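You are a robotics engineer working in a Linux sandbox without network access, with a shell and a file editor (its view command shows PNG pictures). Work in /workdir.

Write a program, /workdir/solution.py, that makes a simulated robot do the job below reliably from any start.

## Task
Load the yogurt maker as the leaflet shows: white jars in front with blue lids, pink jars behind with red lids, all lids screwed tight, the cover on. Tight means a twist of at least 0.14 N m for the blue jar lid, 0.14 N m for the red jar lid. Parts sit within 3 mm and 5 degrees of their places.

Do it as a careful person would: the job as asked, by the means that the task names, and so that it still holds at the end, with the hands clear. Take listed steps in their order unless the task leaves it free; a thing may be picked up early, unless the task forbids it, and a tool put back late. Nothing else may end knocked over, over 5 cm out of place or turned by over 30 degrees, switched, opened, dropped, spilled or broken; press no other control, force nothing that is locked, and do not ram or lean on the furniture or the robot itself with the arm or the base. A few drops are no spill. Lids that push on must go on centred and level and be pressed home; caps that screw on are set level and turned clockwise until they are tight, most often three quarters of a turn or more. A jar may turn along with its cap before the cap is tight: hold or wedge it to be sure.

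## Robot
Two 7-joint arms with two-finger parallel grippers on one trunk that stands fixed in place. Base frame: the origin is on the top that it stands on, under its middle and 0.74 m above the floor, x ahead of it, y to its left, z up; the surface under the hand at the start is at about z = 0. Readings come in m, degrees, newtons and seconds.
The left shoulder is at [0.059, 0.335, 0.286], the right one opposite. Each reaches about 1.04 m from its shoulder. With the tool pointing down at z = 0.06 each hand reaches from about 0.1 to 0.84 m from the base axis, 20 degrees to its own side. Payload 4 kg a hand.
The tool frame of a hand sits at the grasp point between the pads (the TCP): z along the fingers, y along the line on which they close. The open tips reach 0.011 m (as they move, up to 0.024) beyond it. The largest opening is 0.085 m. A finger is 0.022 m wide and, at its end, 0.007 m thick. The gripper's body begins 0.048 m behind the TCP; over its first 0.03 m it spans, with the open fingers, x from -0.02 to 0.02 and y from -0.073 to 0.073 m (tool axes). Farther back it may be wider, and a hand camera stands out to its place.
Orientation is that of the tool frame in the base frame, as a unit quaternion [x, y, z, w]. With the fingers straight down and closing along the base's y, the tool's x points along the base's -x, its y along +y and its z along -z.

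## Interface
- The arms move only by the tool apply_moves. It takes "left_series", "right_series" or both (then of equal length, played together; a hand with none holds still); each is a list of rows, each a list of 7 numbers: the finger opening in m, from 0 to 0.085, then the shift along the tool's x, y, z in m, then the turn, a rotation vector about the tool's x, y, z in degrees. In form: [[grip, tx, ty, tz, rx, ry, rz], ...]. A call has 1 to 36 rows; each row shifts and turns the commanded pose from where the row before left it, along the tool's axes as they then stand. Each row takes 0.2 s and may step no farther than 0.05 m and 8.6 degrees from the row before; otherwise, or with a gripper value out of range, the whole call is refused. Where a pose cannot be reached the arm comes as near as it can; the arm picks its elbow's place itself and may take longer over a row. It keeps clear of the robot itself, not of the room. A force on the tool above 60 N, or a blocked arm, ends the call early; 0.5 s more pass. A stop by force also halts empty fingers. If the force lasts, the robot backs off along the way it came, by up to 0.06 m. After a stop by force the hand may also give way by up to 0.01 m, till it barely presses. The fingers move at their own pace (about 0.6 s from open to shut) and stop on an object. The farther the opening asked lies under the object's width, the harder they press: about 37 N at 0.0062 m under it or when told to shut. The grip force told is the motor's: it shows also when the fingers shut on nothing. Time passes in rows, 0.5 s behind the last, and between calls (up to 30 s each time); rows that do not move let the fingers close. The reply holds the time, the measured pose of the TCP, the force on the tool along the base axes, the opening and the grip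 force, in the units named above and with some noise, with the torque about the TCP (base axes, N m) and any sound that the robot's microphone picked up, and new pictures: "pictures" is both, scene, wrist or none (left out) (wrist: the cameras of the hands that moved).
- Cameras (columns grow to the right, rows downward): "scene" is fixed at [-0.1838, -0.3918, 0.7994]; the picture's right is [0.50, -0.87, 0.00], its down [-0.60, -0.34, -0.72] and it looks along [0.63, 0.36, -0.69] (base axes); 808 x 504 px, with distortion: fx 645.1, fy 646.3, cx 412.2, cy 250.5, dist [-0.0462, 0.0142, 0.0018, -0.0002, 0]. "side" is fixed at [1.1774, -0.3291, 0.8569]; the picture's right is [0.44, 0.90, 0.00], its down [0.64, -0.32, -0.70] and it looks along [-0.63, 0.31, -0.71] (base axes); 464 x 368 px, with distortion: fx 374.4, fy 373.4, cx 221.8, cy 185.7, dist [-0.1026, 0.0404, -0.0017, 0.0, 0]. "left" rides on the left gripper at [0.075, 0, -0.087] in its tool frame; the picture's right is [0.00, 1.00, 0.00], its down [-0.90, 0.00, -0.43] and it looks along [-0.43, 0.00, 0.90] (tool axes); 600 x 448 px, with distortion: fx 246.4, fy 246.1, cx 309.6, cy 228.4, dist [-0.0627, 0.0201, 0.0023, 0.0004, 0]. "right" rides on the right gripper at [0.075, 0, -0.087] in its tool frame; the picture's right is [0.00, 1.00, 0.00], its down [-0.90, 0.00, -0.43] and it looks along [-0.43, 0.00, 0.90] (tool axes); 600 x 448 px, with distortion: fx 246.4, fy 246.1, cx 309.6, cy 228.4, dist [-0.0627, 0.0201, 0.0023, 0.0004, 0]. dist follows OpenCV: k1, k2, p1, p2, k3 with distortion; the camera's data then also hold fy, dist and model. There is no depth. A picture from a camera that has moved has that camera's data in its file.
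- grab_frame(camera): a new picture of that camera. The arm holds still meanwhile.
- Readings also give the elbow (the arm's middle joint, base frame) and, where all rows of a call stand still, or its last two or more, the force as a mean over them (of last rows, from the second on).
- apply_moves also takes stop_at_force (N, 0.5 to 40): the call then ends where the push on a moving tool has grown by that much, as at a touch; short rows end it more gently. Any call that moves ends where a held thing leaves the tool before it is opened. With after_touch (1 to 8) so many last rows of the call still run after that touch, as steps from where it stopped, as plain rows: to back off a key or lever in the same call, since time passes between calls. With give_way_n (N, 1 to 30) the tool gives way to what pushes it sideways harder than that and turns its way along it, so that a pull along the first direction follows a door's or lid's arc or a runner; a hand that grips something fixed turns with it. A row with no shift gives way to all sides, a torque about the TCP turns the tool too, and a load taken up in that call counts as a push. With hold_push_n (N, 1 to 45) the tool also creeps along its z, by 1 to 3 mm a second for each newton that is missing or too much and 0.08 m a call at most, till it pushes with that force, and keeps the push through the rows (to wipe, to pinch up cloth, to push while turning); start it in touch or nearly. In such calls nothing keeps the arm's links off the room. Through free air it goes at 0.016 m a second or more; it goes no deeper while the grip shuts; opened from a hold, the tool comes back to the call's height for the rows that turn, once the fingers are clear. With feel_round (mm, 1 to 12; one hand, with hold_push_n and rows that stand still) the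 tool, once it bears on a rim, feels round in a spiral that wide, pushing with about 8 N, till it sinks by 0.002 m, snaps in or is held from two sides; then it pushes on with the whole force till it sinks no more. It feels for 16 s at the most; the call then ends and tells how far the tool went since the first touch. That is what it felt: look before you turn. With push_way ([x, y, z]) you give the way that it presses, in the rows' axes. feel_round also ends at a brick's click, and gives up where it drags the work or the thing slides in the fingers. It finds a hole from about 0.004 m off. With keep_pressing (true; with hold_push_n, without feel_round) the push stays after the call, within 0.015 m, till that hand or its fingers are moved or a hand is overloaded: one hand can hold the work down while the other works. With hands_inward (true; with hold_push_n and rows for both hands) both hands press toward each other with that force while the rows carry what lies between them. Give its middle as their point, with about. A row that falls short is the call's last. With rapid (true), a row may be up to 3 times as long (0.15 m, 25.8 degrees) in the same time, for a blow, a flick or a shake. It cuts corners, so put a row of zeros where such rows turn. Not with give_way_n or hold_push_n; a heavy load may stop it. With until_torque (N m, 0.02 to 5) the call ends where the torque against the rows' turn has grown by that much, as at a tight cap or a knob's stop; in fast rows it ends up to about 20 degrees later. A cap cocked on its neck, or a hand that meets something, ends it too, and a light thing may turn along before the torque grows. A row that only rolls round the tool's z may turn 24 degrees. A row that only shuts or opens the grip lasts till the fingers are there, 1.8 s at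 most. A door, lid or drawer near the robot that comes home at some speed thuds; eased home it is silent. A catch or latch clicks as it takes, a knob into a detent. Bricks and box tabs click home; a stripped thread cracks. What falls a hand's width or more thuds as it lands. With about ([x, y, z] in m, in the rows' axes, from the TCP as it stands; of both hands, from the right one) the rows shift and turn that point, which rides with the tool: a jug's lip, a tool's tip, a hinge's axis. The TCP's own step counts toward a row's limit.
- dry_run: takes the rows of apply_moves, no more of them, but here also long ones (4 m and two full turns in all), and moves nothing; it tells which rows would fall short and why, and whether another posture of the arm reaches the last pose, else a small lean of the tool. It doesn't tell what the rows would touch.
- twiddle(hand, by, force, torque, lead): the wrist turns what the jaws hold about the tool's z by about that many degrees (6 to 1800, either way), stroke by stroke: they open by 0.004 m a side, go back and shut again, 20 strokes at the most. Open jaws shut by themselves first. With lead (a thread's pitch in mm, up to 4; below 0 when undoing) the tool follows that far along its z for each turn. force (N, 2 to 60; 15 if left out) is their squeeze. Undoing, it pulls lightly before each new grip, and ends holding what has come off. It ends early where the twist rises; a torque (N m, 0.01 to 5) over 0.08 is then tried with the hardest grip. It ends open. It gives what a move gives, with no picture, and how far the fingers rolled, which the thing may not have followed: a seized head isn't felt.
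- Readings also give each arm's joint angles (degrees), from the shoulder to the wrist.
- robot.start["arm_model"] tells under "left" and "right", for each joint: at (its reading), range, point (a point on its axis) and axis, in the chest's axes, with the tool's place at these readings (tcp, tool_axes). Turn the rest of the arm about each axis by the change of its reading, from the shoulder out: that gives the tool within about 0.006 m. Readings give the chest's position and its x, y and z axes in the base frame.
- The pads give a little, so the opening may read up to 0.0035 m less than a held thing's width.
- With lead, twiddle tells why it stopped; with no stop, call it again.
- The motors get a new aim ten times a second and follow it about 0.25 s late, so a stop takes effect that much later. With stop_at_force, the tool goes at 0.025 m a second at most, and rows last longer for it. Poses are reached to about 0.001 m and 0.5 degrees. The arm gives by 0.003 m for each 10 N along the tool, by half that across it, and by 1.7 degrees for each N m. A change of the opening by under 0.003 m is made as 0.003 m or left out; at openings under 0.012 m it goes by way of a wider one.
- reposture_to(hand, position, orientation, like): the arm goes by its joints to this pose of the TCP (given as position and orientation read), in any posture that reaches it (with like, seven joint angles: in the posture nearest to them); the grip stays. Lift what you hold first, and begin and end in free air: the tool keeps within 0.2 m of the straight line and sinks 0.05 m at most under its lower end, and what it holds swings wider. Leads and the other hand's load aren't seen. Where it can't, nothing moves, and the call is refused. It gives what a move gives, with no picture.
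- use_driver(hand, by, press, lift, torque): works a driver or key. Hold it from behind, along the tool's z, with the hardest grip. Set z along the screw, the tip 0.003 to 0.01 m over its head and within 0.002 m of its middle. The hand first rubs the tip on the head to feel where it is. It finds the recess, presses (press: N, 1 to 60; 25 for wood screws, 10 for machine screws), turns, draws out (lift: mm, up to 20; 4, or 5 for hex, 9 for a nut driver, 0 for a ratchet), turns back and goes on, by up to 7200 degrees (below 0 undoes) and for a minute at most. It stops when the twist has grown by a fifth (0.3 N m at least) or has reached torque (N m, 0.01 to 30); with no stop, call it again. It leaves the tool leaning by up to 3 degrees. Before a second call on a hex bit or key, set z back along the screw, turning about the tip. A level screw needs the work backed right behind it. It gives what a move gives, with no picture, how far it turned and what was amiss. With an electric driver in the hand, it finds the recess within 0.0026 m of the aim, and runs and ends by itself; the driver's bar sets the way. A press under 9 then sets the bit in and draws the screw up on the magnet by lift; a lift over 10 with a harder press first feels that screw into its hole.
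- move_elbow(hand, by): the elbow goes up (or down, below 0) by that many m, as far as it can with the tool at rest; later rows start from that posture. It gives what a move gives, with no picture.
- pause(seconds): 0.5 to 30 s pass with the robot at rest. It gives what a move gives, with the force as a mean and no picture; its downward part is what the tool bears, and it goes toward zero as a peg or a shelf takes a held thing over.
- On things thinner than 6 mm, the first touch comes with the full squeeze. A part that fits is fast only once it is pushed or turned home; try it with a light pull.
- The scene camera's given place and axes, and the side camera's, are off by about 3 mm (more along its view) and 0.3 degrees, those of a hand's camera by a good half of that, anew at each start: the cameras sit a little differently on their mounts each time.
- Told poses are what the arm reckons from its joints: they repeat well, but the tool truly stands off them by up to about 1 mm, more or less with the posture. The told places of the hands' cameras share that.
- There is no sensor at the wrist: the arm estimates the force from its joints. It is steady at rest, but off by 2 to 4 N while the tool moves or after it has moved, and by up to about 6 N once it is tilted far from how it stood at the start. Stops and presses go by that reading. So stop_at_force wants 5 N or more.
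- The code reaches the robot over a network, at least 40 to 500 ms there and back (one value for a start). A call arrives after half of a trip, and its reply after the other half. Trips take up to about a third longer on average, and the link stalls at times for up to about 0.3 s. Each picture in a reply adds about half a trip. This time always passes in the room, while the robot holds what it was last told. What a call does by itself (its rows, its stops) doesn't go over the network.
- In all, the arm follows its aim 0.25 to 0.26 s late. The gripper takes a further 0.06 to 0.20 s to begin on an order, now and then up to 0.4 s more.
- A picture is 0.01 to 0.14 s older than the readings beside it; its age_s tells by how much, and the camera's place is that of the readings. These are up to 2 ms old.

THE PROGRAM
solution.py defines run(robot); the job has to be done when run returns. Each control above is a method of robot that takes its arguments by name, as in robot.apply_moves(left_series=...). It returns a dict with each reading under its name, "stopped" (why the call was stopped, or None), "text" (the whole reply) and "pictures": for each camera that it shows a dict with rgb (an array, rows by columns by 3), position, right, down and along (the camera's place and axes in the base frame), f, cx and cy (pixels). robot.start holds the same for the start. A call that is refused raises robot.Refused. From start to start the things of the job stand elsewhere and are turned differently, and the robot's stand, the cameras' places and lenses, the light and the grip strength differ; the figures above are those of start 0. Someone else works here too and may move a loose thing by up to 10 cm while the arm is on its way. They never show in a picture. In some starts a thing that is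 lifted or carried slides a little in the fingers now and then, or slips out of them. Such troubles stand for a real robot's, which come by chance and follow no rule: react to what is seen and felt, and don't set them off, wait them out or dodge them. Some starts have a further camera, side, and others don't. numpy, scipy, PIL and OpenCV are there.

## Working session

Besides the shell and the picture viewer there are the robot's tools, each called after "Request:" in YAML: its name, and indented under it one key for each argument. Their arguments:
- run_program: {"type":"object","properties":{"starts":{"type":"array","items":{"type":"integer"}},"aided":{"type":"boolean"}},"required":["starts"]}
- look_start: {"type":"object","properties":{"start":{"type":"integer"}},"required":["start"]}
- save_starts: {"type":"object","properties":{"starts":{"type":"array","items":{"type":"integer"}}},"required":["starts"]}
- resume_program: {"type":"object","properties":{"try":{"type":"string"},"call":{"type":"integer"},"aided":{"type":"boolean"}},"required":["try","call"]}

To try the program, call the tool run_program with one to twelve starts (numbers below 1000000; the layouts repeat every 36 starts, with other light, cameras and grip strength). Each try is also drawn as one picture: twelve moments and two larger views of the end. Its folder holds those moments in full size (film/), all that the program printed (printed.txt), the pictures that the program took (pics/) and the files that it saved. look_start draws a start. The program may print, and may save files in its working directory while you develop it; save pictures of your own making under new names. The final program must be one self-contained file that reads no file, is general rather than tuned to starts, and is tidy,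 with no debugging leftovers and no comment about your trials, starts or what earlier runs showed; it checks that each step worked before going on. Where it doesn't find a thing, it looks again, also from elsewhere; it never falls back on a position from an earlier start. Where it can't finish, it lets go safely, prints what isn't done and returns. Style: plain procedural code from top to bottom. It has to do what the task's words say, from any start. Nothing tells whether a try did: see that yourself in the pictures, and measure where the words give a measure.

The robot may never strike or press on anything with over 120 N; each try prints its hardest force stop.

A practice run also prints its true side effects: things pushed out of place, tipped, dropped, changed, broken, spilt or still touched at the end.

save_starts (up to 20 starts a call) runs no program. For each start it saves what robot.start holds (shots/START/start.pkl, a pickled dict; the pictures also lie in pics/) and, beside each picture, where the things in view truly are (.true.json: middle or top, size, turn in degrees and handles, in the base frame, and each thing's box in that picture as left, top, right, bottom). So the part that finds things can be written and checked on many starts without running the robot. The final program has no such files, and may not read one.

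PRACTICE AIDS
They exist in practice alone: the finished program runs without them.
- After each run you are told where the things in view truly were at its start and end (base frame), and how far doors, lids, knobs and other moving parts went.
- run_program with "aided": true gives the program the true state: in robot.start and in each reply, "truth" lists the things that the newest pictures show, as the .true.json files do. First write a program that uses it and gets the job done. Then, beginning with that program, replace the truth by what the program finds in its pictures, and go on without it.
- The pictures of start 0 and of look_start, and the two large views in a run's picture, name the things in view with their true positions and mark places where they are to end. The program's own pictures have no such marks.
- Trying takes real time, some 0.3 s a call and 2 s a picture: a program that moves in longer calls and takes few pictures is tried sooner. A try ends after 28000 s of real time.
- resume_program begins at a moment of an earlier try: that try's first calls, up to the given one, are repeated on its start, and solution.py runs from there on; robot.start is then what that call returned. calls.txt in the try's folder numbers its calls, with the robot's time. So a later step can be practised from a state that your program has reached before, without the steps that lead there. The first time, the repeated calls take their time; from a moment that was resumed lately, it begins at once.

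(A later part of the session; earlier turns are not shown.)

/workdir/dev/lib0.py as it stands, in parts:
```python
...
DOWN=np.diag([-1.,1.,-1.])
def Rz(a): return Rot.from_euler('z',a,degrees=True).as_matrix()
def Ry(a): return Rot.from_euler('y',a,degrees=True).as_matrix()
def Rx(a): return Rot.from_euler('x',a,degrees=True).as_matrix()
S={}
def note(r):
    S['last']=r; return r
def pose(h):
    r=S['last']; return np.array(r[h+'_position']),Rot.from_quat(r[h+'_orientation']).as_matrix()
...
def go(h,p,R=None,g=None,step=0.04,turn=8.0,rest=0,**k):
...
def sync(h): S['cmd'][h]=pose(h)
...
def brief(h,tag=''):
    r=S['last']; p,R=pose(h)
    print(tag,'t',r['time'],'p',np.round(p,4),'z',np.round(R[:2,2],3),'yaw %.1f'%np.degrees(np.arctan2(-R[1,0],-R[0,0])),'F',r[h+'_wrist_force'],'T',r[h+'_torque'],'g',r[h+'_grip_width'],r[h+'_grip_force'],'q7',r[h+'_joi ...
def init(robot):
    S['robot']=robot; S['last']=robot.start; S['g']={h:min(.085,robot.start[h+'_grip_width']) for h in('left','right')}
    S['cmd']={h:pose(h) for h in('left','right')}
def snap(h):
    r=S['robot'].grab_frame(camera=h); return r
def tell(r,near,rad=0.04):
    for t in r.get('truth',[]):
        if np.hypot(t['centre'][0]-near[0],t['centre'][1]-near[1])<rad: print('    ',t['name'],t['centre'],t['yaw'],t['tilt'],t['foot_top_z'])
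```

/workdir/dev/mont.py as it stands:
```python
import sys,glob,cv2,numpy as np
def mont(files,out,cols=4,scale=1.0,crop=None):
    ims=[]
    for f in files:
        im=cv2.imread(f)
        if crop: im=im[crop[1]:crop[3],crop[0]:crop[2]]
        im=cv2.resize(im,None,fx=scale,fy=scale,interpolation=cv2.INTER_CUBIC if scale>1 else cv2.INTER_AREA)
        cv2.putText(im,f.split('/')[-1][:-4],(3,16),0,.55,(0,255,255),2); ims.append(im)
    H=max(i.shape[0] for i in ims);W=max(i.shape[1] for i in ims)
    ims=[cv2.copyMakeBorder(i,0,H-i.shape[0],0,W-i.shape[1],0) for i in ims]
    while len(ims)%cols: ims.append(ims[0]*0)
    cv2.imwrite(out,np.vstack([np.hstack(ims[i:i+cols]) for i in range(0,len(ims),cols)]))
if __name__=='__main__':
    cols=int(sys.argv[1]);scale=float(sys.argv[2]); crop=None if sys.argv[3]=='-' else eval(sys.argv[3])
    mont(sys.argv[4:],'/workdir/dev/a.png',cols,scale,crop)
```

Request:
resume_program:
  try: "006_start0"
  call: 57
  aided: true

```text
start 0: the program ran to its end; ended at 113 s after 38 calls; force stops 0; side effects: yogurt lid is still touched; picture: runs/008_start0/film.png
truly, at the start (base frame, m): yogurt maker base middle [0.475, 0.054, 0.027], turned 0.0 degrees; white yogurt jar middle [0.298, -0.07, 0.033], turned -5.0 degrees; white yogurt jar middle [0.225, 0.07, 0.033], turned -4.0 degrees; white yogurt jar middle [0.133, -0.012, 0.033], turned -12.0 degrees; pink yogurt jar middle [0.301, 0.089, 0.033], turned -2.0 degrees; pink yogurt jar middle [0.214, -0.067, 0.033], turned -14.0 degrees; pink yogurt jar middle [0.092, 0.119, 0.033], turned -3.0 degrees; clear cover middle [0.829, 0.082, 0.039], turned -5.0 degrees; blue jar lid middle [0.4, -0.106, 0.007], turned 6.0 degrees; blue jar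 lid middle [0.561, -0.145, 0.007], turned 115.0 degrees; blue jar lid middle [0.719, -0.085, 0.007], turned 5.0 degrees; red jar lid middle [0.475, -0.095, 0.007], turned 0.0 degrees; red jar lid middle [0.644, -0.111, 0.007], turned 4.0 degrees; red jar lid middle [0.843, -0.111, 0.007], turned 82.0 degrees; yogurt maker leaflet middle [0.595, 0.339, 0.133], turned 1.0 degrees
truly, at the end (base frame, m): yogurt maker base middle [0.475, 0.054, 0.027], turned 0.0 degrees; white yogurt jar middle [0.298, -0.07, 0.033], turned -5.0 degrees; white yogurt jar middle [0.225, 0.07, 0.033], turned -4.0 degrees; white yogurt jar middle [0.133, -0.012, 0.033], turned -12.0 degrees; pink yogurt jar middle [0.399, 0.094, 0.051], turned -43.0 degrees; pink yogurt jar middle [0.214, -0.067, 0.033], turned -14.0 degrees; pink yogurt jar middle [0.092, 0.119, 0.033], turned -3.0 degrees; clear cover middle [0.829, 0.082, 0.039], turned -5.0 degrees; blue jar lid middle [0.4, -0.106, 0.007], turned 6.0 degrees; blue jar lid middle [0.561, -0.145, 0.007], turned 115.0 degrees; blue jar lid middle [0.719, -0.085, 0.007], turned 5.0 degrees; red jar lid middle [0.399, 0.094, 0.079], turned -120.0 degrees; red jar lid middle [0.644, -0.111, 0.007], turned 4.0 degrees; red jar lid middle [0.843, -0.111, 0.007], turned 82.0 degrees; yogurt maker leaflet middle [0.595, 0.339, 0.133], turned 1.0 degrees
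p  []
     pink yogurt jar [0.4, 0.092, 0.051] -11.0 0 [0.018, 0.084]
     red jar lid [0.4, 0.092, 0.08] 15.0 0 [0.073, 0.088]
turn t 97.0 p [0.4017 0.0939 0.0973] z [0.004 0.005] yaw -120.0 F [2.0, -0.3, 8.4] T [0.08, -0.01, 0.03] g 0.0547 33.1 q7 -16.2 stop  []
     pink yogurt jar [0.4, 0.092, 0.051] -11.0 0 [0.018, 0.084]
     red jar lid [0.4, 0.092, 0.08] 0.0 0 [0.073, 0.087]
turn t 98.9 p [0.4019 0.0936 0.0972] z [0.005 0.004] yaw -134.6 F [2.9, 0.7, 6.8] T [-0.01, 0.0, 0.09] g 0.0547 33.0 q7 -28.5 stop  []
     pink yogurt jar [0.4, 0.092, 0.051] -11.0 0 [0.018, 0.084]
     red jar lid [0.4, 0.092, 0.08] -15.0 0 [0.073, 0.087]
turn t 100.9 p [0.4022 0.0934 0.097 ] z [0.005 0.003] yaw -150.1 F [2.5, -0.6, 7.5] T [-0.08, -0.13, 0.11] g 0.0547 33.0 q7 -41.4 stop  []
     pink yogurt jar [0.4, 0.092, 0.051] -11.0 0 [0.018, 0.084]
     red jar lid [0.4, 0.092, 0.08] -30.0 0 [0.073, 0.087]
turn t 102.8 p [0.4017 0.0931 0.0969] z [0.006 0.001] yaw -164.9 F [3.5, -0.3, 7.8] T [-0.03, 0.13, 0.09] g 0.0547 32.7 q7 -53.8 stop  []
     pink yogurt jar [0.399, 0.092, 0.051] -12.0 0 [0.018, 0.084]
     red jar lid [0.399, 0.092, 0.08] -45.0 0 [0.073, 0.087]
turn t 104.7 p [0.4011 0.0927 0.0967] z [0.004 0.002] yaw 179.9 F [2.3, -1.8, 6.9] T [-0.01, 0.02, 0.1] g 0.0547 33.2 q7 -66.2 stop  []
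     pink yogurt jar [0.398, 0.093, 0.051] -13.0 0 [0.018, 0.084]
     red jar lid [0.398, 0.093, 0.08] -60.0 0 [0.073, 0.087]
turn t 106.7 p [0.4011 0.0922 0.0965] z [0.004 0.001] yaw 165.1 F [0.6, -1.1, 7.3] T [-0.06, -0.24, 0.07] g 0.0547 33.3 q7 -78.3 stop  []
     pink yogurt jar [0.398, 0.093, 0.051] -13.0 0 [0.018, 0.084]
     red jar lid [0.398, 0.093, 0.08] -75.0 0 [0.072, 0.087]
turn t 108.6 p [0.401  0.0922 0.0964] z [0.002 0.001] yaw 150.0 F [1.0, -0.9, 8.1] T [-0.01, -0.17, 0.13] g 0.0547 32.7 q7 -90.5 stop  []
     pink yogurt jar [0.399, 0.093, 0.051] -18.0 0 [0.018, 0.084]
     red jar lid [0.399, 0.093, 0.079] -90.0 0 [0.072, 0.086]
turn t 110.6 p [0.4009 0.0922 0.0964] z [-0.001  0.003] yaw 135.3 F [0.5, -3.4, 8.6] T [0.12, -0.01, 0.16] g 0.0547 33.0 q7 -102.4 stop  []
     pink yogurt jar [0.399, 0.093, 0.051] -30.0 0 [0.018, 0.084]
     red jar lid [0.399, 0.093, 0.079] -105.0 0 [0.072, 0.086]
turn t 112.5 p [0.4011 0.0921 0.0964] z [0.    0.004] yaw 120.1 F [1.8, -2.1, 6.5] T [0.05, 0.02, 0.12] g 0.0547 32.4 q7 -114.7 stop  []
     pink yogurt jar [0.399, 0.094, 0.051] -43.0 0 [0.018, 0.084]
     red jar lid [0.399, 0.094, 0.079] -120.0 0 [0.072, 0.086]
```

```bash
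cd /workdir; head -24 runs/008_start0/printed.txt | cut -c1-200; tail -4 runs/008_start0/calls.txt; cat dev/lib0.py > solution.py; cat >> solution.py <<'E'
def run(robot):
    init(robot); h='right'
    W=(0.399,0.092)
    r=note(robot.apply_moves(right_series=[[0.064,0,0,0,0,0,0]]*2)); brief(h,'open');tell(snap(h),W)
    r=note(robot.apply_moves(right_series=[[0.064,0,0,0,0,0,-20]]*12)); brief(h,'back');tell(snap(h),W)
    r=note(robot.apply_moves(right_series=[[0.045,0,0,0,0,0,0]]*2)); brief(h,'shut');tell(snap(h),W)
    for push in (8,12,16,20,25,30,35,40):
      for i in range(2):
        r=note(robot.apply_moves(right_series=[[0.045,0,0,0,0,0,0]]*3+[[0.045,0,0,0,0,0,4]]*3+[[0.045,0,0,0,0,0,0]]*3,hold_push_n=push)); brief(h,'turn %d'%push); tell(snap(h),W)
        if r['stopped']: break
E
```

```text
open t 75.7 p [0.4005 0.0935 0.1039] z [-0.005  0.003] yaw 120.2 F [0.9, 0.8, -0.8] T [-0.08, 0.06, -0.02] g 0.064 0.0 q7 -105.6 stop  []
     pink yogurt jar [0.4, 0.093, 0.051] -9.0 0 [0.018, 0.084]
     red jar lid [0.4, 0.093, 0.082] 120.0 0 [0.075, 0.089]
back t 80.1 p [0.3992 0.0926 0.0986] z [-0.002  0.002] yaw 0.3 F [0.8, 0.3, -0.5] T [-0.01, 0.08, 0.19] g 0.064 0.0 q7 89.1 stop  []
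     pink yogurt jar [0.4, 0.093, 0.051] -9.0 0 [0.018, 0.084]
     red jar lid [0.4, 0.093, 0.082] 120.0 0 [0.075, 0.089]
shut t 81.5 p [0.3993 0.0925 0.0986] z [-0.002 -0.   ] yaw 0.1 F [1.2, -0.1, 0.1] T [0.02, 0.08, 0.17] g 0.0547 32.9 q7 89.0 stop  []
     pink yogurt jar [0.4, 0.092, 0.051] -9.0 0 [0.018, 0.084]
     red jar lid [0.4, 0.092, 0.082] 120.0 0 [0.075, 0.089]
turn t 83.4 p [0.3995 0.0932 0.0985] z [-0.001  0.004] yaw -14.5 F [0.6, 1.6, 8.0] T [-0.21, 0.12, 0.08] g 0.0547 32.7 q7 75.7 stop  []
     pink yogurt jar [0.4, 0.093, 0.051] -10.0 0 [0.018, 0.084]
     red jar lid [0.4, 0.093, 0.081] 105.0 0 [0.074, 0.089]
turn t 85.4 p [0.3998 0.0933 0.0984] z [-0.001  0.004] yaw -29.9 F [0.6, 0.9, 7.7] T [-0.25, 0.06, 0.16] g 0.0547 33.6 q7 62.0 stop  []
     pink yogurt jar [0.4, 0.092, 0.051] -11.0 0 [0.018, 0.084]
     red jar lid [0.4, 0.092, 0.081] 90.0 0 [0.074, 0.088]
turn t 87.3 p [0.4003 0.0936 0.098 ] z [-0.001  0.003] yaw -44.8 F [0.1, 0.2, 8.1] T [-0.15, -0.14, 0.13] g 0.0547 32.9 q7 48.7 stop  []
     pink yogurt jar [0.4, 0.093, 0.051] -11.0 0 [0.018, 0.084]
     red jar lid [0.4, 0.093, 0.081] 75.0 0 [0.074, 0.088]
turn t 89.2 p [0.4005 0.0939 0.0978] z [-0.001  0.005] yaw -59.6 F [1.1, 1.5, 7.2] T [-0.12, -0.13, 0.05] g 0.0547 33.2 q7 35.7 stop  []
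     pink yogurt jar [0.4, 0.093, 0.051] -11.0 0 [0.018, 0.084]
     red jar lid [0.4, 0.093, 0.081] 60.0 0 [0.074, 0.088]
turn t 91.2 p [0.4008 0.0942 0.0979] z [0.    0.007] yaw -75.0 F [1.3, 0.6, 7.3] T [-0.04, -0.11, 0.07] g 0.0547 32.9 q7 22.3 stop  []
     pink yogurt jar [0.4, 0.093, 0.051] -11.0 0 [0.018, 0.084]
     red jar lid [0.4, 0.093, 0.081] 45.0 0 [0.074, 0.088]
92 110.6 s apply_moves
93 110.7 s grab_frame
94 112.5 s apply_moves
95 112.6 s grab_frame
```

Request:
resume_program:
  try: "008_start0"
  call: 94
  aided: true

```text
start 0: the program ran to its end; ended at 161 s after 38 calls; force stops 0; side effects: yogurt base is still touched; yogurt jar is still touched; picture: runs/009_start0/film.png
truly, at the start (base frame, m): yogurt maker base middle [0.475, 0.054, 0.027], turned 0.0 degrees; white yogurt jar middle [0.298, -0.07, 0.033], turned -5.0 degrees; white yogurt jar middle [0.225, 0.07, 0.033], turned -4.0 degrees; white yogurt jar middle [0.133, -0.012, 0.033], turned -12.0 degrees; pink yogurt jar middle [0.301, 0.089, 0.033], turned -2.0 degrees; pink yogurt jar middle [0.214, -0.067, 0.033], turned -14.0 degrees; pink yogurt jar middle [0.092, 0.119, 0.033], turned -3.0 degrees; clear cover middle [0.829, 0.082, 0.039], turned -5.0 degrees; blue jar lid middle [0.4, -0.106, 0.007], turned 6.0 degrees; blue jar lid middle [0.561, -0.145, 0.007], turned 115.0 degrees; blue jar lid middle [0.719, -0.085, 0.007], turned 5.0 degrees; red jar lid middle [0.475, -0.095, 0.007], turned 0.0 degrees; red jar lid middle [0.644, -0.111, 0.007], turned 4.0 degrees; red jar lid middle [0.843, -0.111, 0.007], turned 82.0 degrees; yogurt maker leaflet middle [0.595, 0.339, 0.133], turned 1.0 degrees
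truly, at the end (base frame, m): yogurt maker base middle [0.475, 0.054, 0.027], turned 0.0 degrees; white yogurt jar middle [0.298, -0.07, 0.033], turned -5.0 degrees; white yogurt jar middle [0.225, 0.07, 0.033], turned -4.0 degrees; white yogurt jar middle [0.133, -0.012, 0.033], turned -12.0 degrees; pink yogurt jar middle [0.4, 0.094, 0.051], turned 148.0 degrees; pink yogurt jar middle [0.214, -0.067, 0.033], turned -14.0 degrees; pink yogurt jar middle [0.092, 0.119, 0.033], turned -3.0 degrees; clear cover middle [0.829, 0.082, 0.039], turned -5.0 degrees; blue jar lid middle [0.4, -0.106, 0.007], turned 6.0 degrees; blue jar lid middle [0.561, -0.145, 0.007], turned 115.0 degrees; blue jar lid middle [0.719, -0.085, 0.007], turned 5.0 degrees; red jar lid middle [0.4, 0.094, 0.079], turned 64.0 degrees; red jar lid middle [0.644, -0.111, 0.007], turned 4.0 degrees; red jar lid middle [0.843, -0.111, 0.007], turned 82.0 degrees; yogurt maker leaflet middle [0.595, 0.339, 0.133], turned 1.0 degrees
0.051] -122.0 0 [0.018, 0.084]
     red jar lid [0.399, 0.093, 0.079] 157.0 0 [0.072, 0.086]
turn 20 t 140.1 p [0.4003 0.0952 0.0876] z [0.005 0.007] yaw -95.7 F [-0.1, -0.9, 18.5] T [-0.1, 0.1, 0.06] g 0.0547 31.7 q7 0.4 stop  []
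     pink yogurt jar [0.399, 0.093, 0.051] -134.0 0 [0.018, 0.084]
     red jar lid [0.399, 0.093, 0.079] 146.0 0 [0.072, 0.086]
turn 25 t 142.7 p [0.4006 0.0951 0.0824] z [0.007 0.008] yaw -107.7 F [-0.4, -2.0, 24.7] T [-0.12, 0.07, 0.25] g 0.0543 30.6 q7 -10.3 stop  []
     pink yogurt jar [0.399, 0.093, 0.051] -141.0 0 [0.018, 0.084]
     red jar lid [0.399, 0.093, 0.079] 138.0 0 [0.072, 0.086]
turn 25 t 145.2 p [0.4012 0.0954 0.0795] z [0.006 0.01 ] yaw -119.6 F [-1.0, -2.5, 25.4] T [-0.08, -0.05, 0.35] g 0.0543 30.2 q7 -20.5 stop  []
     pink yogurt jar [0.399, 0.094, 0.051] -151.0 0 [0.018, 0.084]
     red jar lid [0.399, 0.094, 0.079] 128.0 0 [0.072, 0.086]
turn 30 t 147.8 p [0.4024 0.0959 0.0729] z [0.007 0.01 ] yaw -131.9 F [0.4, -3.0, 27.4] T [-0.29, 0.1, 0.19] g 0.054 31.5 q7 -31.2 stop  []
     pink yogurt jar [0.399, 0.094, 0.051] -158.0 0 [0.018, 0.084]
     red jar lid [0.399, 0.094, 0.079] 119.0 0 [0.072, 0.086]
turn 30 t 150.3 p [0.4031 0.0955 0.0678] z [0.01  0.003] yaw -143.7 F [1.2, -4.0, 30.8] T [-0.19, 0.12, 0.25] g 0.054 30.5 q7 -41.1 stop  []
     pink yogurt jar [0.4, 0.094, 0.051] -167.0 0 [0.018, 0.084]
     red jar lid [0.4, 0.094, 0.079] 109.0 0 [0.072, 0.086]
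turn 35 t 152.8 p [0.4042 0.0951 0.0678] z [0.009 0.008] yaw -156.1 F [-2.0, -0.6, 33.3] T [-0.88, -0.24, 0.44] g 0.054 31.2 q7 -51.3 stop  []
     pink yogurt jar [0.4, 0.094, 0.051] -179.0 0 [0.018, 0.084]
     red jar lid [0.4, 0.094, 0.079] 97.0 0 [0.072, 0.087]
turn 35 t 155.4 p [0.4051 0.0947 0.0676] z [0.012 0.001] yaw -167.8 F [3.6, -3.4, 35.3] T [-1.32, 0.21, -0.04] g 0.054 30.4 q7 -61.0 stop  []
     pink yogurt jar [0.4, 0.094, 0.051] 170.0 0 [0.018, 0.084]
     red jar lid [0.4, 0.094, 0.079] 86.0 0 [0.072, 0.086]
turn 40 t 157.9 p [0.4057 0.0941 0.0678] z [0.006 0.   ] yaw -179.9 F [1.7, -12.6, 41.3] T [0.68, 0.11, 0.03] g 0.054 30.6 q7 -70.3 stop  []
     pink yogurt jar [0.4, 0.094, 0.051] 159.0 0 [0.018, 0.084]
     red jar lid [0.4, 0.094, 0.079] 76.0 0 [0.072, 0.087]
turn 40 t 160.4 p [0.4057 0.0932 0.0678] z [ 0.01  -0.001] yaw 168.0 F [2.5, -7.5, 41.8] T [-1.5, 0.31, 0.03] g 0.054 30.6 q7 -80.3 stop  []
     pink yogurt jar [0.4, 0.094, 0.051] 148.0 0 [0.018, 0.084]
     red jar lid [0.4, 0.094, 0.079] 64.0 0 [0.072, 0.087]
```

```bash
cd /workdir; cat runs/009*/printed.txt | cut -c1-200
```

```text
open t 114.1 p [0.4012 0.0921 0.0964] z [0.    0.004] yaw 120.2 F [1.0, 0.5, -1.9] T [-0.01, 0.08, 0.04] g 0.064 0.0 q7 -114.7 stop  []
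     pink yogurt jar [0.399, 0.094, 0.051] -43.0 0 [0.018, 0.084]
     red jar lid [0.399, 0.094, 0.079] -120.0 0 [0.072, 0.086]
back t 118.5 p [0.3994 0.0918 0.0911] z [-0.002  0.002] yaw 0.3 F [0.2, 0.2, -1.1] T [0.05, 0.01, 0.05] g 0.064 0.1 q7 86.7 stop  []
     pink yogurt jar [0.399, 0.094, 0.051] -43.0 0 [0.018, 0.084]
     red jar lid [0.399, 0.094, 0.079] -120.0 0 [0.072, 0.086]
shut t 119.9 p [0.3994 0.0925 0.0913] z [-0.002 -0.   ] yaw 0.2 F [0.8, -1.0, 0.5] T [0.12, 0.01, 0.02] g 0.0547 32.9 q7 86.5 stop  []
     pink yogurt jar [0.399, 0.092, 0.051] -44.0 0 [0.018, 0.084]
     red jar lid [0.399, 0.092, 0.079] -120.0 0 [0.072, 0.086]
turn 8 t 122.4 p [0.3991 0.0936 0.091 ] z [-0.004  0.002] yaw -11.8 F [-2.0, -2.1, 7.5] T [0.08, -0.25, 0.01] g 0.0547 33.1 q7 75.6 stop  []
     pink yogurt jar [0.399, 0.093, 0.051] -56.0 0 [0.018, 0.084]
     red jar lid [0.399, 0.093, 0.079] -132.0 0 [0.072, 0.086]
turn 8 t 124.9 p [0.3986 0.0932 0.091 ] z [0.    0.002] yaw -23.7 F [-0.4, -1.0, 9.2] T [-0.01, 0.08, 0.05] g 0.0547 32.7 q7 64.4 stop  []
     pink yogurt jar [0.398, 0.093, 0.051] -67.0 0 [0.018, 0.084]
     red jar lid [0.398, 0.093, 0.079] -144.0 0 [0.072, 0.086]
turn 12 t 127.5 p [0.3992 0.0939 0.0907] z [-0.003  0.005] yaw -35.6 F [0.0, -0.8, 12.1] T [-0.03, 0.02, 0.08] g 0.0547 32.3 q7 53.9 stop  []
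     pink yogurt jar [0.399, 0.093, 0.051] -78.0 0 [0.018, 0.084]
     red jar lid [0.399, 0.093, 0.079] -156.0 0 [0.072, 0.086]
turn 12 t 130.0 p [0.3992 0.0939 0.0903] z [-0.     0.004] yaw -47.6 F [-0.8, -1.5, 12.2] T [0.06, -0.08, 0.08] g 0.0547 32.6 q7 43.0 stop  []
     pink yogurt jar [0.399, 0.093, 0.051] -89.0 0 [0.018, 0.084]
     red jar lid [0.399, 0.093, 0.079] -168.0 0 [0.072, 0.086]
turn 16 t 132.5 p [0.3995 0.0944 0.0898] z [-0.003  0.006] yaw -59.7 F [-0.8, -0.6, 16.1] T [-0.15, -0.06, 0.08] g 0.0547 32.7 q7 32.2 stop  []
     pink yogurt jar [0.399, 0.093, 0.051] -101.0 0 [0.018, 0.084]
     red jar lid [0.399, 0.093, 0.079] -180.0 0 [0.072, 0.086]
turn 16 t 135.1 p [0.3997 0.0947 0.0894] z [0.001 0.004] yaw -71.4 F [0.7, 1.0, 15.3] T [-0.12, 0.21, 0.18] g 0.0547 32.5 q7 21.6 stop  []
     pink yogurt jar [0.399, 0.093, 0.051] -111.0 0 [0.018, 0.084]
     red jar lid [0.399, 0.093, 0.079] 169.0 0 [0.072, 0.086]
turn 20 t 137.6 p [0.3999 0.0947 0.0886] z [0.004 0.007] yaw -83.5 F [-0.9, -1.2, 19.5] T [0.06, 0.16, 0.17] g 0.0547 32.2 q7 11.0 stop  []
     pink yogurt jar [0.399, 0.093, 0.051] -122.0 0 [0.018, 0.084]
     red jar lid [0.399, 0.093, 0.079] 157.0 0 [0.072, 0.086]
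turn 20 t 140.1 p [0.4003 0.0952 0.0876] z [0.005 0.007] yaw -95.7 F [-0.1, -0.9, 18.5] T [-0.1, 0.1, 0.06] g 0.0547 31.7 q7 0.4 stop  []
     pink yogurt jar [0.399, 0.093, 0.051] -134.0 0 [0.018, 0.084]
     red jar lid [0.399, 0.093, 0.079] 146.0 0 [0.072, 0.086]
turn 25 t 142.7 p [0.4006 0.0951 0.0824] z [0.007 0.008] yaw -107.7 F [-0.4, -2.0, 24.7] T [-0.12, 0.07, 0.25] g 0.0543 30.6 q7 -10.3 stop  []
     pink yogurt jar [0.399, 0.093, 0.051] -141.0 0 [0.018, 0.084]
     red jar lid [0.399, 0.093, 0.079] 138.0 0 [0.072, 0.086]
turn 25 t 145.2 p [0.4012 0.0954 0.0795] z [0.006 0.01 ] yaw -119.6 F [-1.0, -2.5, 25.4] T [-0.08, -0.05, 0.35] g 0.0543 30.2 q7 -20.5 stop  []
     pink yogurt jar [0.399, 0.094, 0.051] -151.0 0 [0.018, 0.084]
     red jar lid [0.399, 0.094, 0.079] 128.0 0 [0.072, 0.086]
turn 30 t 147.8 p [0.4024 0.0959 0.0729] z [0.007 0.01 ] yaw -131.9 F [0.4, -3.0, 27.4] T [-0.29, 0.1, 0.19] g 0.054 31.5 q7 -31.2 stop  []
     pink yogurt jar [0.399, 0.094, 0.051] -158.0 0 [0.018, 0.084]
     red jar lid [0.399, 0.094, 0.079] 119.0 0 [0.072, 0.086]
turn 30 t 150.3 p [0.4031 0.0955 0.0678] z [0.01  0.003] yaw -143.7 F [1.2, -4.0, 30.8] T [-0.19, 0.12, 0.25] g 0.054 30.5 q7 -41.1 stop  []
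     pink yogurt jar [0.4, 0.094, 0.051] -167.0 0 [0.018, 0.084]
     red jar lid [0.4, 0.094, 0.079] 109.0 0 [0.072, 0.086]
turn 35 t 152.8 p [0.4042 0.0951 0.0678] z [0.009 0.008] yaw -156.1 F [-2.0, -0.6, 33.3] T [-0.88, -0.24, 0.44] g 0.054 31.2 q7 -51.3 stop  []
     pink yogurt jar [0.4, 0.094, 0.051] -179.0 0 [0.018, 0.084]
     red jar lid [0.4, 0.094, 0.079] 97.0 0 [0.072, 0.087]
turn 35 t 155.4 p [0.4051 0.0947 0.0676] z [0.012 0.001] yaw -167.8 F [3.6, -3.4, 35.3] T [-1.32, 0.21, -0.04] g 0.054 30.4 q7 -61.0 stop  []
     pink yogurt jar [0.4, 0.094, 0.051] 170.0 0 [0.018, 0.084]
     red jar lid [0.4, 0.094, 0.079] 86.0 0 [0.072, 0.086]
turn 40 t 157.9 p [0.4057 0.0941 0.0678] z [0.006 0.   ] yaw -179.9 F [1.7, -12.6, 41.3] T [0.68, 0.11, 0.03] g 0.054 30.6 q7 -70.3 stop  []
     pink yogurt jar [0.4, 0.094, 0.051] 159.0 0 [0.018, 0.084]
     red jar lid [0.4, 0.094, 0.079] 76.0 0 [0.072, 0.087]
turn 40 t 160.4 p [0.4057 0.0932 0.0678] z [ 0.01  -0.001] yaw 168.0 F [2.5, -7.5, 41.8] T [-1.5, 0.31, 0.03] g 0.054 30.6 q7 -80.3 stop  []
     pink yogurt jar [0.4, 0.094, 0.051] 148.0 0 [0.018, 0.084]
     red jar lid [0.4, 0.094, 0.079] 64.0 0 [0.072, 0.087]
```

```bash
cd /workdir; cat >> dev/lib0.py <<'E'
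def avg(h,n=12):
    T=[];F=[]
    for i in range(n):
        r=note(S['robot'].pause(seconds=0.5)); T.append(r[h+'_torque']); F.append(r[h+'_wrist_force'])
    T=np.array(T); print('   avg F',np.round(np.mean(F,0),1),'T',np.round(T.mean(0),3),'sd',np.round(T.std(0),3),'Tz',T[:,2].tolist())
E
cat dev/lib0.py > solution.py; cat >> solution.py <<'E'
def run(robot):
    init(robot); h='right'
    W=(0.399,0.092)
    r=note(robot.apply_moves(right_series=[[0.064,0,0,0,0,0,0]]*2+[[0.064,0,0,-0.015,0,0,0]]*2)); brief(h,'open')
    r=note(robot.apply_moves(right_series=[[0.036,0,0,0,0,0,-20]]*12+[[0.036,0,0,0,0,0,4]]*3+[[0.036,0,0,0,0,0,0]]*3)); brief(h,'back')
    sync(h); S['g'][h]=0.036
    avg(h)
    p,R=pose(h)
    go(h,[0.399,0.093,p[2]],rest=2); brief(h)
    go(h,[0.399,0.093,0.10],step=0.002,stop_at_force=6); brief(h,'touch'); tell(snap(h),W)
    for push in (10,20,30,40,45):
        r=note(robot.apply_moves(right_series=[[0.036,0,0,0,0,0,0]]*6+[[0.036,0,0,0,0,0,4]]*7,hold_push_n=push,keep_pressing=True)); brief(h,'turn %d'%push); 
        avg(h)
        tell(snap(h),W)
        if r['stopped']: break
    r=note(robot.apply_moves(right_series=[[0.036,0,0,-0.01,0,0,0]]*3)); brief(h,'up'); avg(h); tell(snap(h),W)
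E
```

```text
(no output)
```

Request:
resume_program:
  try: "008_start0"
  call: 94
  aided: true

```text
start 0: the program ran to its end; ended at 234 s after 101 calls; force stops 0; side effects: yogurt lid is still touched; picture: runs/010_start0/film.png
truly, at the start (base frame, m): yogurt maker base middle [0.475, 0.054, 0.027], turned 0.0 degrees; white yogurt jar middle [0.298, -0.07, 0.033], turned -5.0 degrees; white yogurt jar middle [0.225, 0.07, 0.033], turned -4.0 degrees; white yogurt jar middle [0.133, -0.012, 0.033], turned -12.0 degrees; pink yogurt jar middle [0.301, 0.089, 0.033], turned -2.0 degrees; pink yogurt jar middle [0.214, -0.067, 0.033], turned -14.0 degrees; pink yogurt jar middle [0.092, 0.119, 0.033], turned -3.0 degrees; clear cover middle [0.829, 0.082, 0.039], turned -5.0 degrees; blue jar lid middle [0.4, -0.106, 0.007], turned 6.0 degrees; blue jar lid middle [0.561, -0.145, 0.007], turned 115.0 degrees; blue jar lid middle [0.719, -0.085, 0.007], turned 5.0 degrees; red jar lid middle [0.475, -0.095, 0.007], turned 0.0 degrees; red jar lid middle [0.644, -0.111, 0.007], turned 4.0 degrees; red jar lid middle [0.843, -0.111, 0.007], turned 82.0 degrees; yogurt maker leaflet middle [0.595, 0.339, 0.133], turned 1.0 degrees
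truly, at the end (base frame, m): yogurt maker base middle [0.475, 0.054, 0.027], turned 0.0 degrees; white yogurt jar middle [0.298, -0.07, 0.033], turned -5.0 degrees; white yogurt jar middle [0.225, 0.07, 0.033], turned -4.0 degrees; white yogurt jar middle [0.133, -0.012, 0.033], turned -12.0 degrees; pink yogurt jar middle [0.399, 0.093, 0.051], turned -135.0 degrees; pink yogurt jar middle [0.214, -0.067, 0.033], turned -14.0 degrees; pink yogurt jar middle [0.092, 0.119, 0.033], turned -3.0 degrees; clear cover middle [0.829, 0.082, 0.039], turned -5.0 degrees; blue jar lid middle [0.4, -0.106, 0.007], turned 6.0 degrees; blue jar lid middle [0.561, -0.145, 0.007], turned 115.0 degrees; blue jar lid middle [0.719, -0.085, 0.007], turned 5.0 degrees; red jar lid middle [0.399, 0.093, 0.079], turned 136.0 degrees; red jar lid middle [0.644, -0.111, 0.007], turned 4.0 degrees; red jar lid middle [0.843, -0.111, 0.007], turned 82.0 degrees; yogurt maker leaflet middle [0.595, 0.339, 0.133], turned 1.0 degrees
0.8 q7 52.6 stop  []
   avg F [-0.6 -0.1 10.8] T [-0.136 -0.03   0.023] sd [0.008 0.004 0.023] Tz [0.07, 0.04, 0.05, 0.05, 0.02, 0.01, 0.02, 0.0, 0.02, 0.01, -0.01, 0.0]
     pink yogurt jar [0.4, 0.094, 0.051] -66.0 0 [0.018, 0.084]
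     red jar lid [0.4, 0.094, 0.079] -146.0 0 [0.072, 0.086]
turn 20 t 156.2 p [0.4002 0.0956 0.1099] z [0.002 0.003] yaw -67.7 F [-0.7, -2.2, 18.8] T [-0.11, 0.06, 0.12] g 0.0333 3.8 q7 27.8 stop  []
   avg F [-0.4 -2.  18.9] T [-0.132  0.05   0.071] sd [0.006 0.008 0.028] Tz [0.13, 0.12, 0.09, 0.07, 0.08, 0.06, 0.06, 0.06, 0.05, 0.05, 0.04, 0.04]
     pink yogurt jar [0.399, 0.094, 0.051] -89.0 0 [0.018, 0.084]
     red jar lid [0.399, 0.094, 0.079] -172.0 0 [0.072, 0.086]
turn 30 t 172.7 p [0.4013 0.0956 0.1097] z [0.002 0.01 ] yaw -95.4 F [-1.5, -4.2, 30.7] T [-0.3, 0.05, 0.27] g 0.0336 4.3 q7 3.9 stop  []
   avg F [-1.7 -4.  30.5] T [-0.306  0.032  0.128] sd [0.009 0.006 0.057] Tz [0.23, 0.21, 0.18, 0.16, 0.15, 0.13, 0.11, 0.1, 0.07, 0.07, 0.06, 0.06]
     pink yogurt jar [0.399, 0.094, 0.051] -111.0 0 [0.018, 0.084]
     red jar lid [0.399, 0.094, 0.079] 160.0 0 [0.072, 0.086]
turn 40 t 189.2 p [0.4027 0.0965 0.1095] z [0.011 0.006] yaw -123.5 F [-0.8, -5.0, 38.0] T [-0.29, 0.0, 0.47] g 0.0348 8.3 q7 -20.3 stop  []
   avg F [-1.  -4.7 37.8] T [-0.276  0.018  0.238] sd [0.006 0.006 0.074] Tz [0.38, 0.35, 0.3, 0.28, 0.26, 0.23, 0.21, 0.2, 0.17, 0.17, 0.16, 0.14]
     pink yogurt jar [0.399, 0.094, 0.051] -134.0 0 [0.018, 0.084]
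     red jar lid [0.399, 0.094, 0.079] 137.0 0 [0.072, 0.086]
turn 45 t 206.1 p [0.4071 0.0973 0.1066] z [0.02  0.009] yaw -151.9 F [3.3, -3.6, 42.9] T [-0.51, -0.05, 0.22] g 0.0384 16.0 q7 -44.2 stop  []
   avg F [ 2.8  3.1 15.3] T [-0.232  0.102  0.052] sd [0.078 0.049 0.052] Tz [0.22, 0.02, 0.05, 0.02, 0.04, 0.02, 0.04, 0.04, 0.05, 0.03, 0.05, 0.05]
     pink yogurt jar [0.399, 0.092, 0.051] -135.0 0 [0.018, 0.084]
     red jar lid [0.399, 0.092, 0.079] 136.0 0 [0.072, 0.086]
up t 221.0 p [0.4007 0.0934 0.0994] z [0.002 0.009] yaw -152.2 F [-1.3, -3.6, 11.4] T [-0.02, 0.08, 0.01] g 0.0441 6.3 q7 -44.2 stop stopped in row 3 (right hand): the held thing left the tool; the commanded pose is now the measured one []
   avg F [-1.9 -2.9 13.4] T [-0.058 -0.023 -0.079] sd [0.019 0.012 0.008] Tz [-0.08, -0.07, -0.08, -0.08, -0.08, -0.1, -0.07, -0.08, -0.08, -0.08, -0.07, -0.08]
     pink yogurt jar [0.399, 0.093, 0.051] -135.0 0 [0.018, 0.084]
     red jar lid [0.399, 0.093, 0.079] 136.0 0 [0.072, 0.086]
```

```bash
cd /workdir; cat runs/010*/printed.txt | cut -c1-220
```

```text
open t 114.1 p [0.3995 0.0923 0.1216] z [-0.005  0.003] yaw 120.1 F [0.8, 1.1, -0.3] T [-0.19, -0.03, 0.06] g 0.064 0.0 q7 -114.4 stop  []
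back t 119.6 p [0.3994 0.0922 0.121 ] z [-0.006  0.001] yaw -12.0 F [-0.2, 0.3, -0.7] T [0.06, -0.08, -0.02] g 0.0359 0.0 q7 78.0 stop  []
   avg F [-0.2  0.4 -0.7] T [ 0.042 -0.072 -0.014] sd [0.008 0.009 0.005] Tz [-0.01, -0.01, -0.02, -0.02, -0.01, -0.02, -0.01, -0.01, -0.02, -0.01, -0.01, -0.02]
 t 133.9 p [0.3989 0.0932 0.1208] z [-0.006  0.001] yaw -12.0 F [0.2, 0.8, -0.9] T [-0.02, -0.05, -0.02] g 0.0359 0.1 q7 78.0 stop  []
touch t 136.3 p [0.3991 0.0934 0.1102] z [-0.006  0.001] yaw -12.0 F [0.6, -0.1, 0.0] T [0.06, -0.05, 0.11] g 0.0359 0.0 q7 77.6 stop stopped in row 9 (right hand): the force on the tool changed by as much as was asked; 
     pink yogurt jar [0.399, 0.094, 0.051] -43.0 0 [0.018, 0.084]
     red jar lid [0.399, 0.094, 0.079] -120.0 0 [0.072, 0.086]
turn 10 t 139.6 p [0.3995 0.0947 0.1097] z [-0.002  0.007] yaw -39.7 F [-0.5, -0.2, 10.9] T [-0.12, -0.03, 0.08] g 0.0365 0.8 q7 52.6 stop  []
   avg F [-0.6 -0.1 10.8] T [-0.136 -0.03   0.023] sd [0.008 0.004 0.023] Tz [0.07, 0.04, 0.05, 0.05, 0.02, 0.01, 0.02, 0.0, 0.02, 0.01, -0.01, 0.0]
     pink yogurt jar [0.4, 0.094, 0.051] -66.0 0 [0.018, 0.084]
     red jar lid [0.4, 0.094, 0.079] -146.0 0 [0.072, 0.086]
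turn 20 t 156.2 p [0.4002 0.0956 0.1099] z [0.002 0.003] yaw -67.7 F [-0.7, -2.2, 18.8] T [-0.11, 0.06, 0.12] g 0.0333 3.8 q7 27.8 stop  []
   avg F [-0.4 -2.  18.9] T [-0.132  0.05   0.071] sd [0.006 0.008 0.028] Tz [0.13, 0.12, 0.09, 0.07, 0.08, 0.06, 0.06, 0.06, 0.05, 0.05, 0.04, 0.04]
     pink yogurt jar [0.399, 0.094, 0.051] -89.0 0 [0.018, 0.084]
     red jar lid [0.399, 0.094, 0.079] -172.0 0 [0.072, 0.086]
turn 30 t 172.7 p [0.4013 0.0956 0.1097] z [0.002 0.01 ] yaw -95.4 F [-1.5, -4.2, 30.7] T [-0.3, 0.05, 0.27] g 0.0336 4.3 q7 3.9 stop  []
   avg F [-1.7 -4.  30.5] T [-0.306  0.032  0.128] sd [0.009 0.006 0.057] Tz [0.23, 0.21, 0.18, 0.16, 0.15, 0.13, 0.11, 0.1, 0.07, 0.07, 0.06, 0.06]
     pink yogurt jar [0.399, 0.094, 0.051] -111.0 0 [0.018, 0.084]
     red jar lid [0.399, 0.094, 0.079] 160.0 0 [0.072, 0.086]
turn 40 t 189.2 p [0.4027 0.0965 0.1095] z [0.011 0.006] yaw -123.5 F [-0.8, -5.0, 38.0] T [-0.29, 0.0, 0.47] g 0.0348 8.3 q7 -20.3 stop  []
   avg F [-1.  -4.7 37.8] T [-0.276  0.018  0.238] sd [0.006 0.006 0.074] Tz [0.38, 0.35, 0.3, 0.28, 0.26, 0.23, 0.21, 0.2, 0.17, 0.17, 0.16, 0.14]
     pink yogurt jar [0.399, 0.094, 0.051] -134.0 0 [0.018, 0.084]
     red jar lid [0.399, 0.094, 0.079] 137.0 0 [0.072, 0.086]
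turn 45 t 206.1 p [0.4071 0.0973 0.1066] z [0.02  0.009] yaw -151.9 F [3.3, -3.6, 42.9] T [-0.51, -0.05, 0.22] g 0.0384 16.0 q7 -44.2 stop  []
   avg F [ 2.8  3.1 15.3] T [-0.232  0.102  0.052] sd [0.078 0.049 0.052] Tz [0.22, 0.02, 0.05, 0.02, 0.04, 0.02, 0.04, 0.04, 0.05, 0.03, 0.05, 0.05]
     pink yogurt jar [0.399, 0.092, 0.051] -135.0 0 [0.018, 0.084]
     red jar lid [0.399, 0.092, 0.079] 136.0 0 [0.072, 0.086]
up t 221.0 p [0.4007 0.0934 0.0994] z [0.002 0.009] yaw -152.2 F [-1.3, -3.6, 11.4] T [-0.02, 0.08, 0.01] g 0.0441 6.3 q7 -44.2 stop stopped in row 3 (right hand): the held thing left the tool; the commanded pose is now 
   avg F [-1.9 -2.9 13.4] T [-0.058 -0.023 -0.079] sd [0.019 0.012 0.008] Tz [-0.08, -0.07, -0.08, -0.08, -0.08, -0.1, -0.07, -0.08, -0.08, -0.08, -0.07, -0.08]
     pink yogurt jar [0.399, 0.093, 0.051] -135.0 0 [0.018, 0.084]
     red jar lid [0.399, 0.093, 0.079] 136.0 0 [0.072, 0.086]
```

```bash
cd /workdir; cat dev/lib0.py > solution.py; cat >> solution.py <<'E'
import json
LOG=[]
def lg(h,tag):
    r=S['last']; LOG.append(dict(h=h,tag=tag,p=r[h+'_position'],o=r[h+'_orientation'],q=r[h+'_joint angles'],e=r[h+'_elbow'],t=r['time']))
def run(robot):
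    init(robot); t0=time.time()
    h='right'; lg(h,'start')
    note(robot.move_elbow(hand=h,by=0.3)); lg(h,'elbow'); brief(h,'elbow')
    go(h,[0.45,-0.25,0.2]); lg(h,'m')
    for i in range(1,7):
        go(h,None,Rz(-45*i)@DOWN); lg(h,'m')
    note(robot.move_elbow(hand=h,by=0.3)); lg(h,'elbow'); brief(h,'elbow')
    go(h,None,Rz(-180)@DOWN); lg(h,'m')
    for p in ([0.6,-0.2,0.2],[0.3,-0.1,0.2],[0.25,0.05,0.2],[0.3,-0.3,0.2],[0.4,-0.45,0.2],[0.7,-0.3,0.15],[0.45,-0.2,0.2]):
        go(h,p); lg(h,'m')
    go(h,[0.8,-0.2,0.15],Ry(-35)@Rz(180)@DOWN); lg(h,'m')
    go(h,[0.45,-0.15,0.2],Rz(180)@DOWN); lg(h,'m')
    # the left camera looks at the right hand from the side
    h='left'; lg(h,'start')
    R=np.array([[0,0,1.],[1,0,0],[0,-1,0]]).T; R[:,1]=np.cross(R[:,2],R[:,0])
    R=Rx(-25.5-40)@Rz(90)@DOWN
    go(h,[0.45,0.17,0.3],Rz(-90)@DOWN); lg(h,'m')
    go(h,[0.45,0.10,0.17],Rx(-64.5)@Rz(-90)@DOWN); lg(h,'m'); brief(h)
    for g in (0.085,0.07,0.055,0.036,0.012):
        go('right',None,g=g,rest=3); brief('right'); snap('left')
    go('right',None,Rz(-90)@DOWN,g=0.085,rest=2); brief('right'); snap('left')
    for g in (0.07,0.055,0.036,0.012):
        go('right',None,g=g,rest=3); brief('right'); snap('left')
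    go('right',None,Rz(-180)@DOWN,g=0.085,rest=2); go('right',None,Rz(-270)@DOWN,g=0.085,rest=2); brief('right'); snap('left')
    json.dump(LOG,open('iklog.json','w')); print('real',time.time()-t0)
E
```

```text
(no output)
```

Request:
run_program:
  starts: [0]

```text
start 0: the program ran to its end; ended at 73 s after 44 calls; force stops 0; side effects: none; picture: runs/011_start0/film.png
truly, at the start (base frame, m): yogurt maker base middle [0.475, 0.054, 0.027], turned 0.0 degrees; white yogurt jar middle [0.298, -0.07, 0.033], turned -5.0 degrees; white yogurt jar middle [0.225, 0.07, 0.033], turned -4.0 degrees; white yogurt jar middle [0.133, -0.012, 0.033], turned -12.0 degrees; pink yogurt jar middle [0.301, 0.089, 0.033], turned -2.0 degrees; pink yogurt jar middle [0.214, -0.067, 0.033], turned -14.0 degrees; pink yogurt jar middle [0.092, 0.119, 0.033], turned -3.0 degrees; clear cover middle [0.829, 0.082, 0.039], turned -5.0 degrees; blue jar lid middle [0.4, -0.106, 0.007], turned 6.0 degrees; blue jar lid middle [0.561, -0.145, 0.007], turned 115.0 degrees; blue jar lid middle [0.719, -0.085, 0.007], turned 5.0 degrees; red jar lid middle [0.475, -0.095, 0.007], turned 0.0 degrees; red jar lid middle [0.644, -0.111, 0.007], turned 4.0 degrees; red jar lid middle [0.843, -0.111, 0.007], turned 82.0 degrees; yogurt maker leaflet middle [0.595, 0.339, 0.133], turned 1.0 degrees
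truly, at the end (base frame, m): yogurt maker base middle [0.475, 0.054, 0.027], turned 0.0 degrees; white yogurt jar middle [0.298, -0.07, 0.033], turned -5.0 degrees; white yogurt jar middle [0.225, 0.07, 0.033], turned -4.0 degrees; white yogurt jar middle [0.133, -0.012, 0.033], turned -12.0 degrees; pink yogurt jar middle [0.301, 0.089, 0.033], turned -2.0 degrees; pink yogurt jar middle [0.214, -0.067, 0.033], turned -14.0 degrees; pink yogurt jar middle [0.092, 0.119, 0.033], turned -3.0 degrees; clear cover middle [0.829, 0.082, 0.039], turned -5.0 degrees; blue jar lid middle [0.4, -0.106, 0.007], turned 6.0 degrees; blue jar lid middle [0.561, -0.145, 0.007], turned 115.0 degrees; blue jar lid middle [0.719, -0.085, 0.007], turned 5.0 degrees; red jar lid middle [0.475, -0.095, 0.007], turned 0.0 degrees; red jar lid middle [0.644, -0.111, 0.007], turned 4.0 degrees; red jar lid middle [0.843, -0.111, 0.007], turned 82.0 degrees; yogurt maker leaflet middle [0.595, 0.339, 0.133], turned 1.0 degrees
elbow t 3.0 p [ 0.473  -0.2685  0.3447] z [ 0.004 -0.002] yaw -0.1 F [0.5, -0.6, -0.9] T [0.14, 0.02, 0.05] g 0.0851 0.0 q7 167.8 stop  ['right hand out of reach, approached as far as the arm can: row 1']
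elbow t 16.4 p [ 0.4497 -0.25    0.2   ] z [-0.     0.003] yaw 90.1 F [0.3, -0.6, -1.3] T [0.11, -0.04, -0.07] g 0.0851 0.2 q7 -86.4 stop  ['right hand out of reach, approached as far as the arm can: row 1']
 t 45.7 p [0.4428 0.1362 0.3148] z [ 0.021 -0.04 ] yaw -59.5 F [2.7, 0.0, 0.2] T [-0.17, 0.3, -0.05] g 0.0851 0.2 q7 174.3 stop stopped in row 2 (left hand): the arm was blocked (upper arm on something outside); the commanded pose is now the measured one ['the left upper arm leant on something, up to 45 N', 'stops so far: 2']
 t 47.1 p [ 0.4504 -0.1493  0.1997] z [-0.     0.002] yaw -179.8 F [0.6, 0.2, -0.3] T [-0.04, 0.04, -0.08] g 0.0851 0.1 q7 -8.4 stop  ['stops so far: 2']
 t 49.0 p [ 0.4504 -0.1493  0.1997] z [-0.     0.002] yaw -179.8 F [0.6, 0.2, -0.3] T [-0.05, 0.02, -0.08] g 0.0699 0.1 q7 -8.4 stop  ['stops so far: 2']
 t 51.0 p [ 0.4504 -0.1493  0.1997] z [-0.     0.002] yaw -179.8 F [0.5, 0.2, -0.3] T [-0.04, 0.02, -0.08] g 0.0553 0.0 q7 -8.4 stop  ['stops so far: 2']
 t 52.7 p [ 0.4504 -0.1493  0.1996] z [-0.     0.002] yaw -179.8 F [0.5, 0.2, -0.3] T [-0.05, 0.02, -0.09] g 0.0359 0.0 q7 -8.4 stop  ['stops so far: 2']
 t 54.6 p [ 0.4504 -0.1493  0.1996] z [-0.     0.002] yaw -179.8 F [0.6, 0.2, -0.4] T [-0.04, 0.04, -0.07] g 0.012 0.1 q7 -8.4 stop  ['stops so far: 2']
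 t 58.2 p [ 0.4508 -0.1495  0.1997] z [ 0.001 -0.001] yaw -89.8 F [-0.1, 0.0, -1.0] T [0.01, -0.17, 0.1] g 0.0851 0.2 q7 71.3 stop  ['stops so far: 2']
 t 60.1 p [ 0.4507 -0.1494  0.1996] z [ 0.001 -0.001] yaw -89.8 F [-0.2, 0.1, -0.9] T [0.02, -0.17, 0.08] g 0.0705 0.1 q7 71.2 stop  ['stops so far: 2']
 t 61.9 p [ 0.4507 -0.1494  0.1996] z [ 0.001 -0.001] yaw -89.8 F [-0.2, 0.0, -0.9] T [0.03, -0.16, 0.08] g 0.0553 0.1 q7 71.2 stop  ['stops so far: 2']
 t 63.6 p [ 0.4507 -0.1494  0.1996] z [ 0.001 -0.001] yaw -89.8 F [-0.2, 0.0, -0.9] T [0.02, -0.16, 0.1] g 0.0365 0.0 q7 71.2 stop  ['stops so far: 2']
 t 65.5 p [ 0.4507 -0.1494  0.1995] z [ 0.001 -0.001] yaw -89.8 F [-0.2, 0.0, -0.9] T [0.02, -0.17, 0.1] g 0.0123 0.1 q7 71.2 stop  ['stops so far: 2']
 t 72.5 p [ 0.4504 -0.1489  0.1995] z [0.004 0.001] yaw 90.1 F [0.9, 1.1, -0.5] T [-0.18, 0.05, 0.01] g 0.0851 0.1 q7 -85.9 stop  ['stops so far: 2']
real 53.45457100868225
```

```bash
cd /workdir; ls runs/011*; python3 dev/mont.py 4 0.8 - $(ls runs/011_start0/pics/*left.png | sed -n 2,13p)
```

```text
calls.txt
film
film.png
iklog.json
pics
printed.txt
solution.py
```

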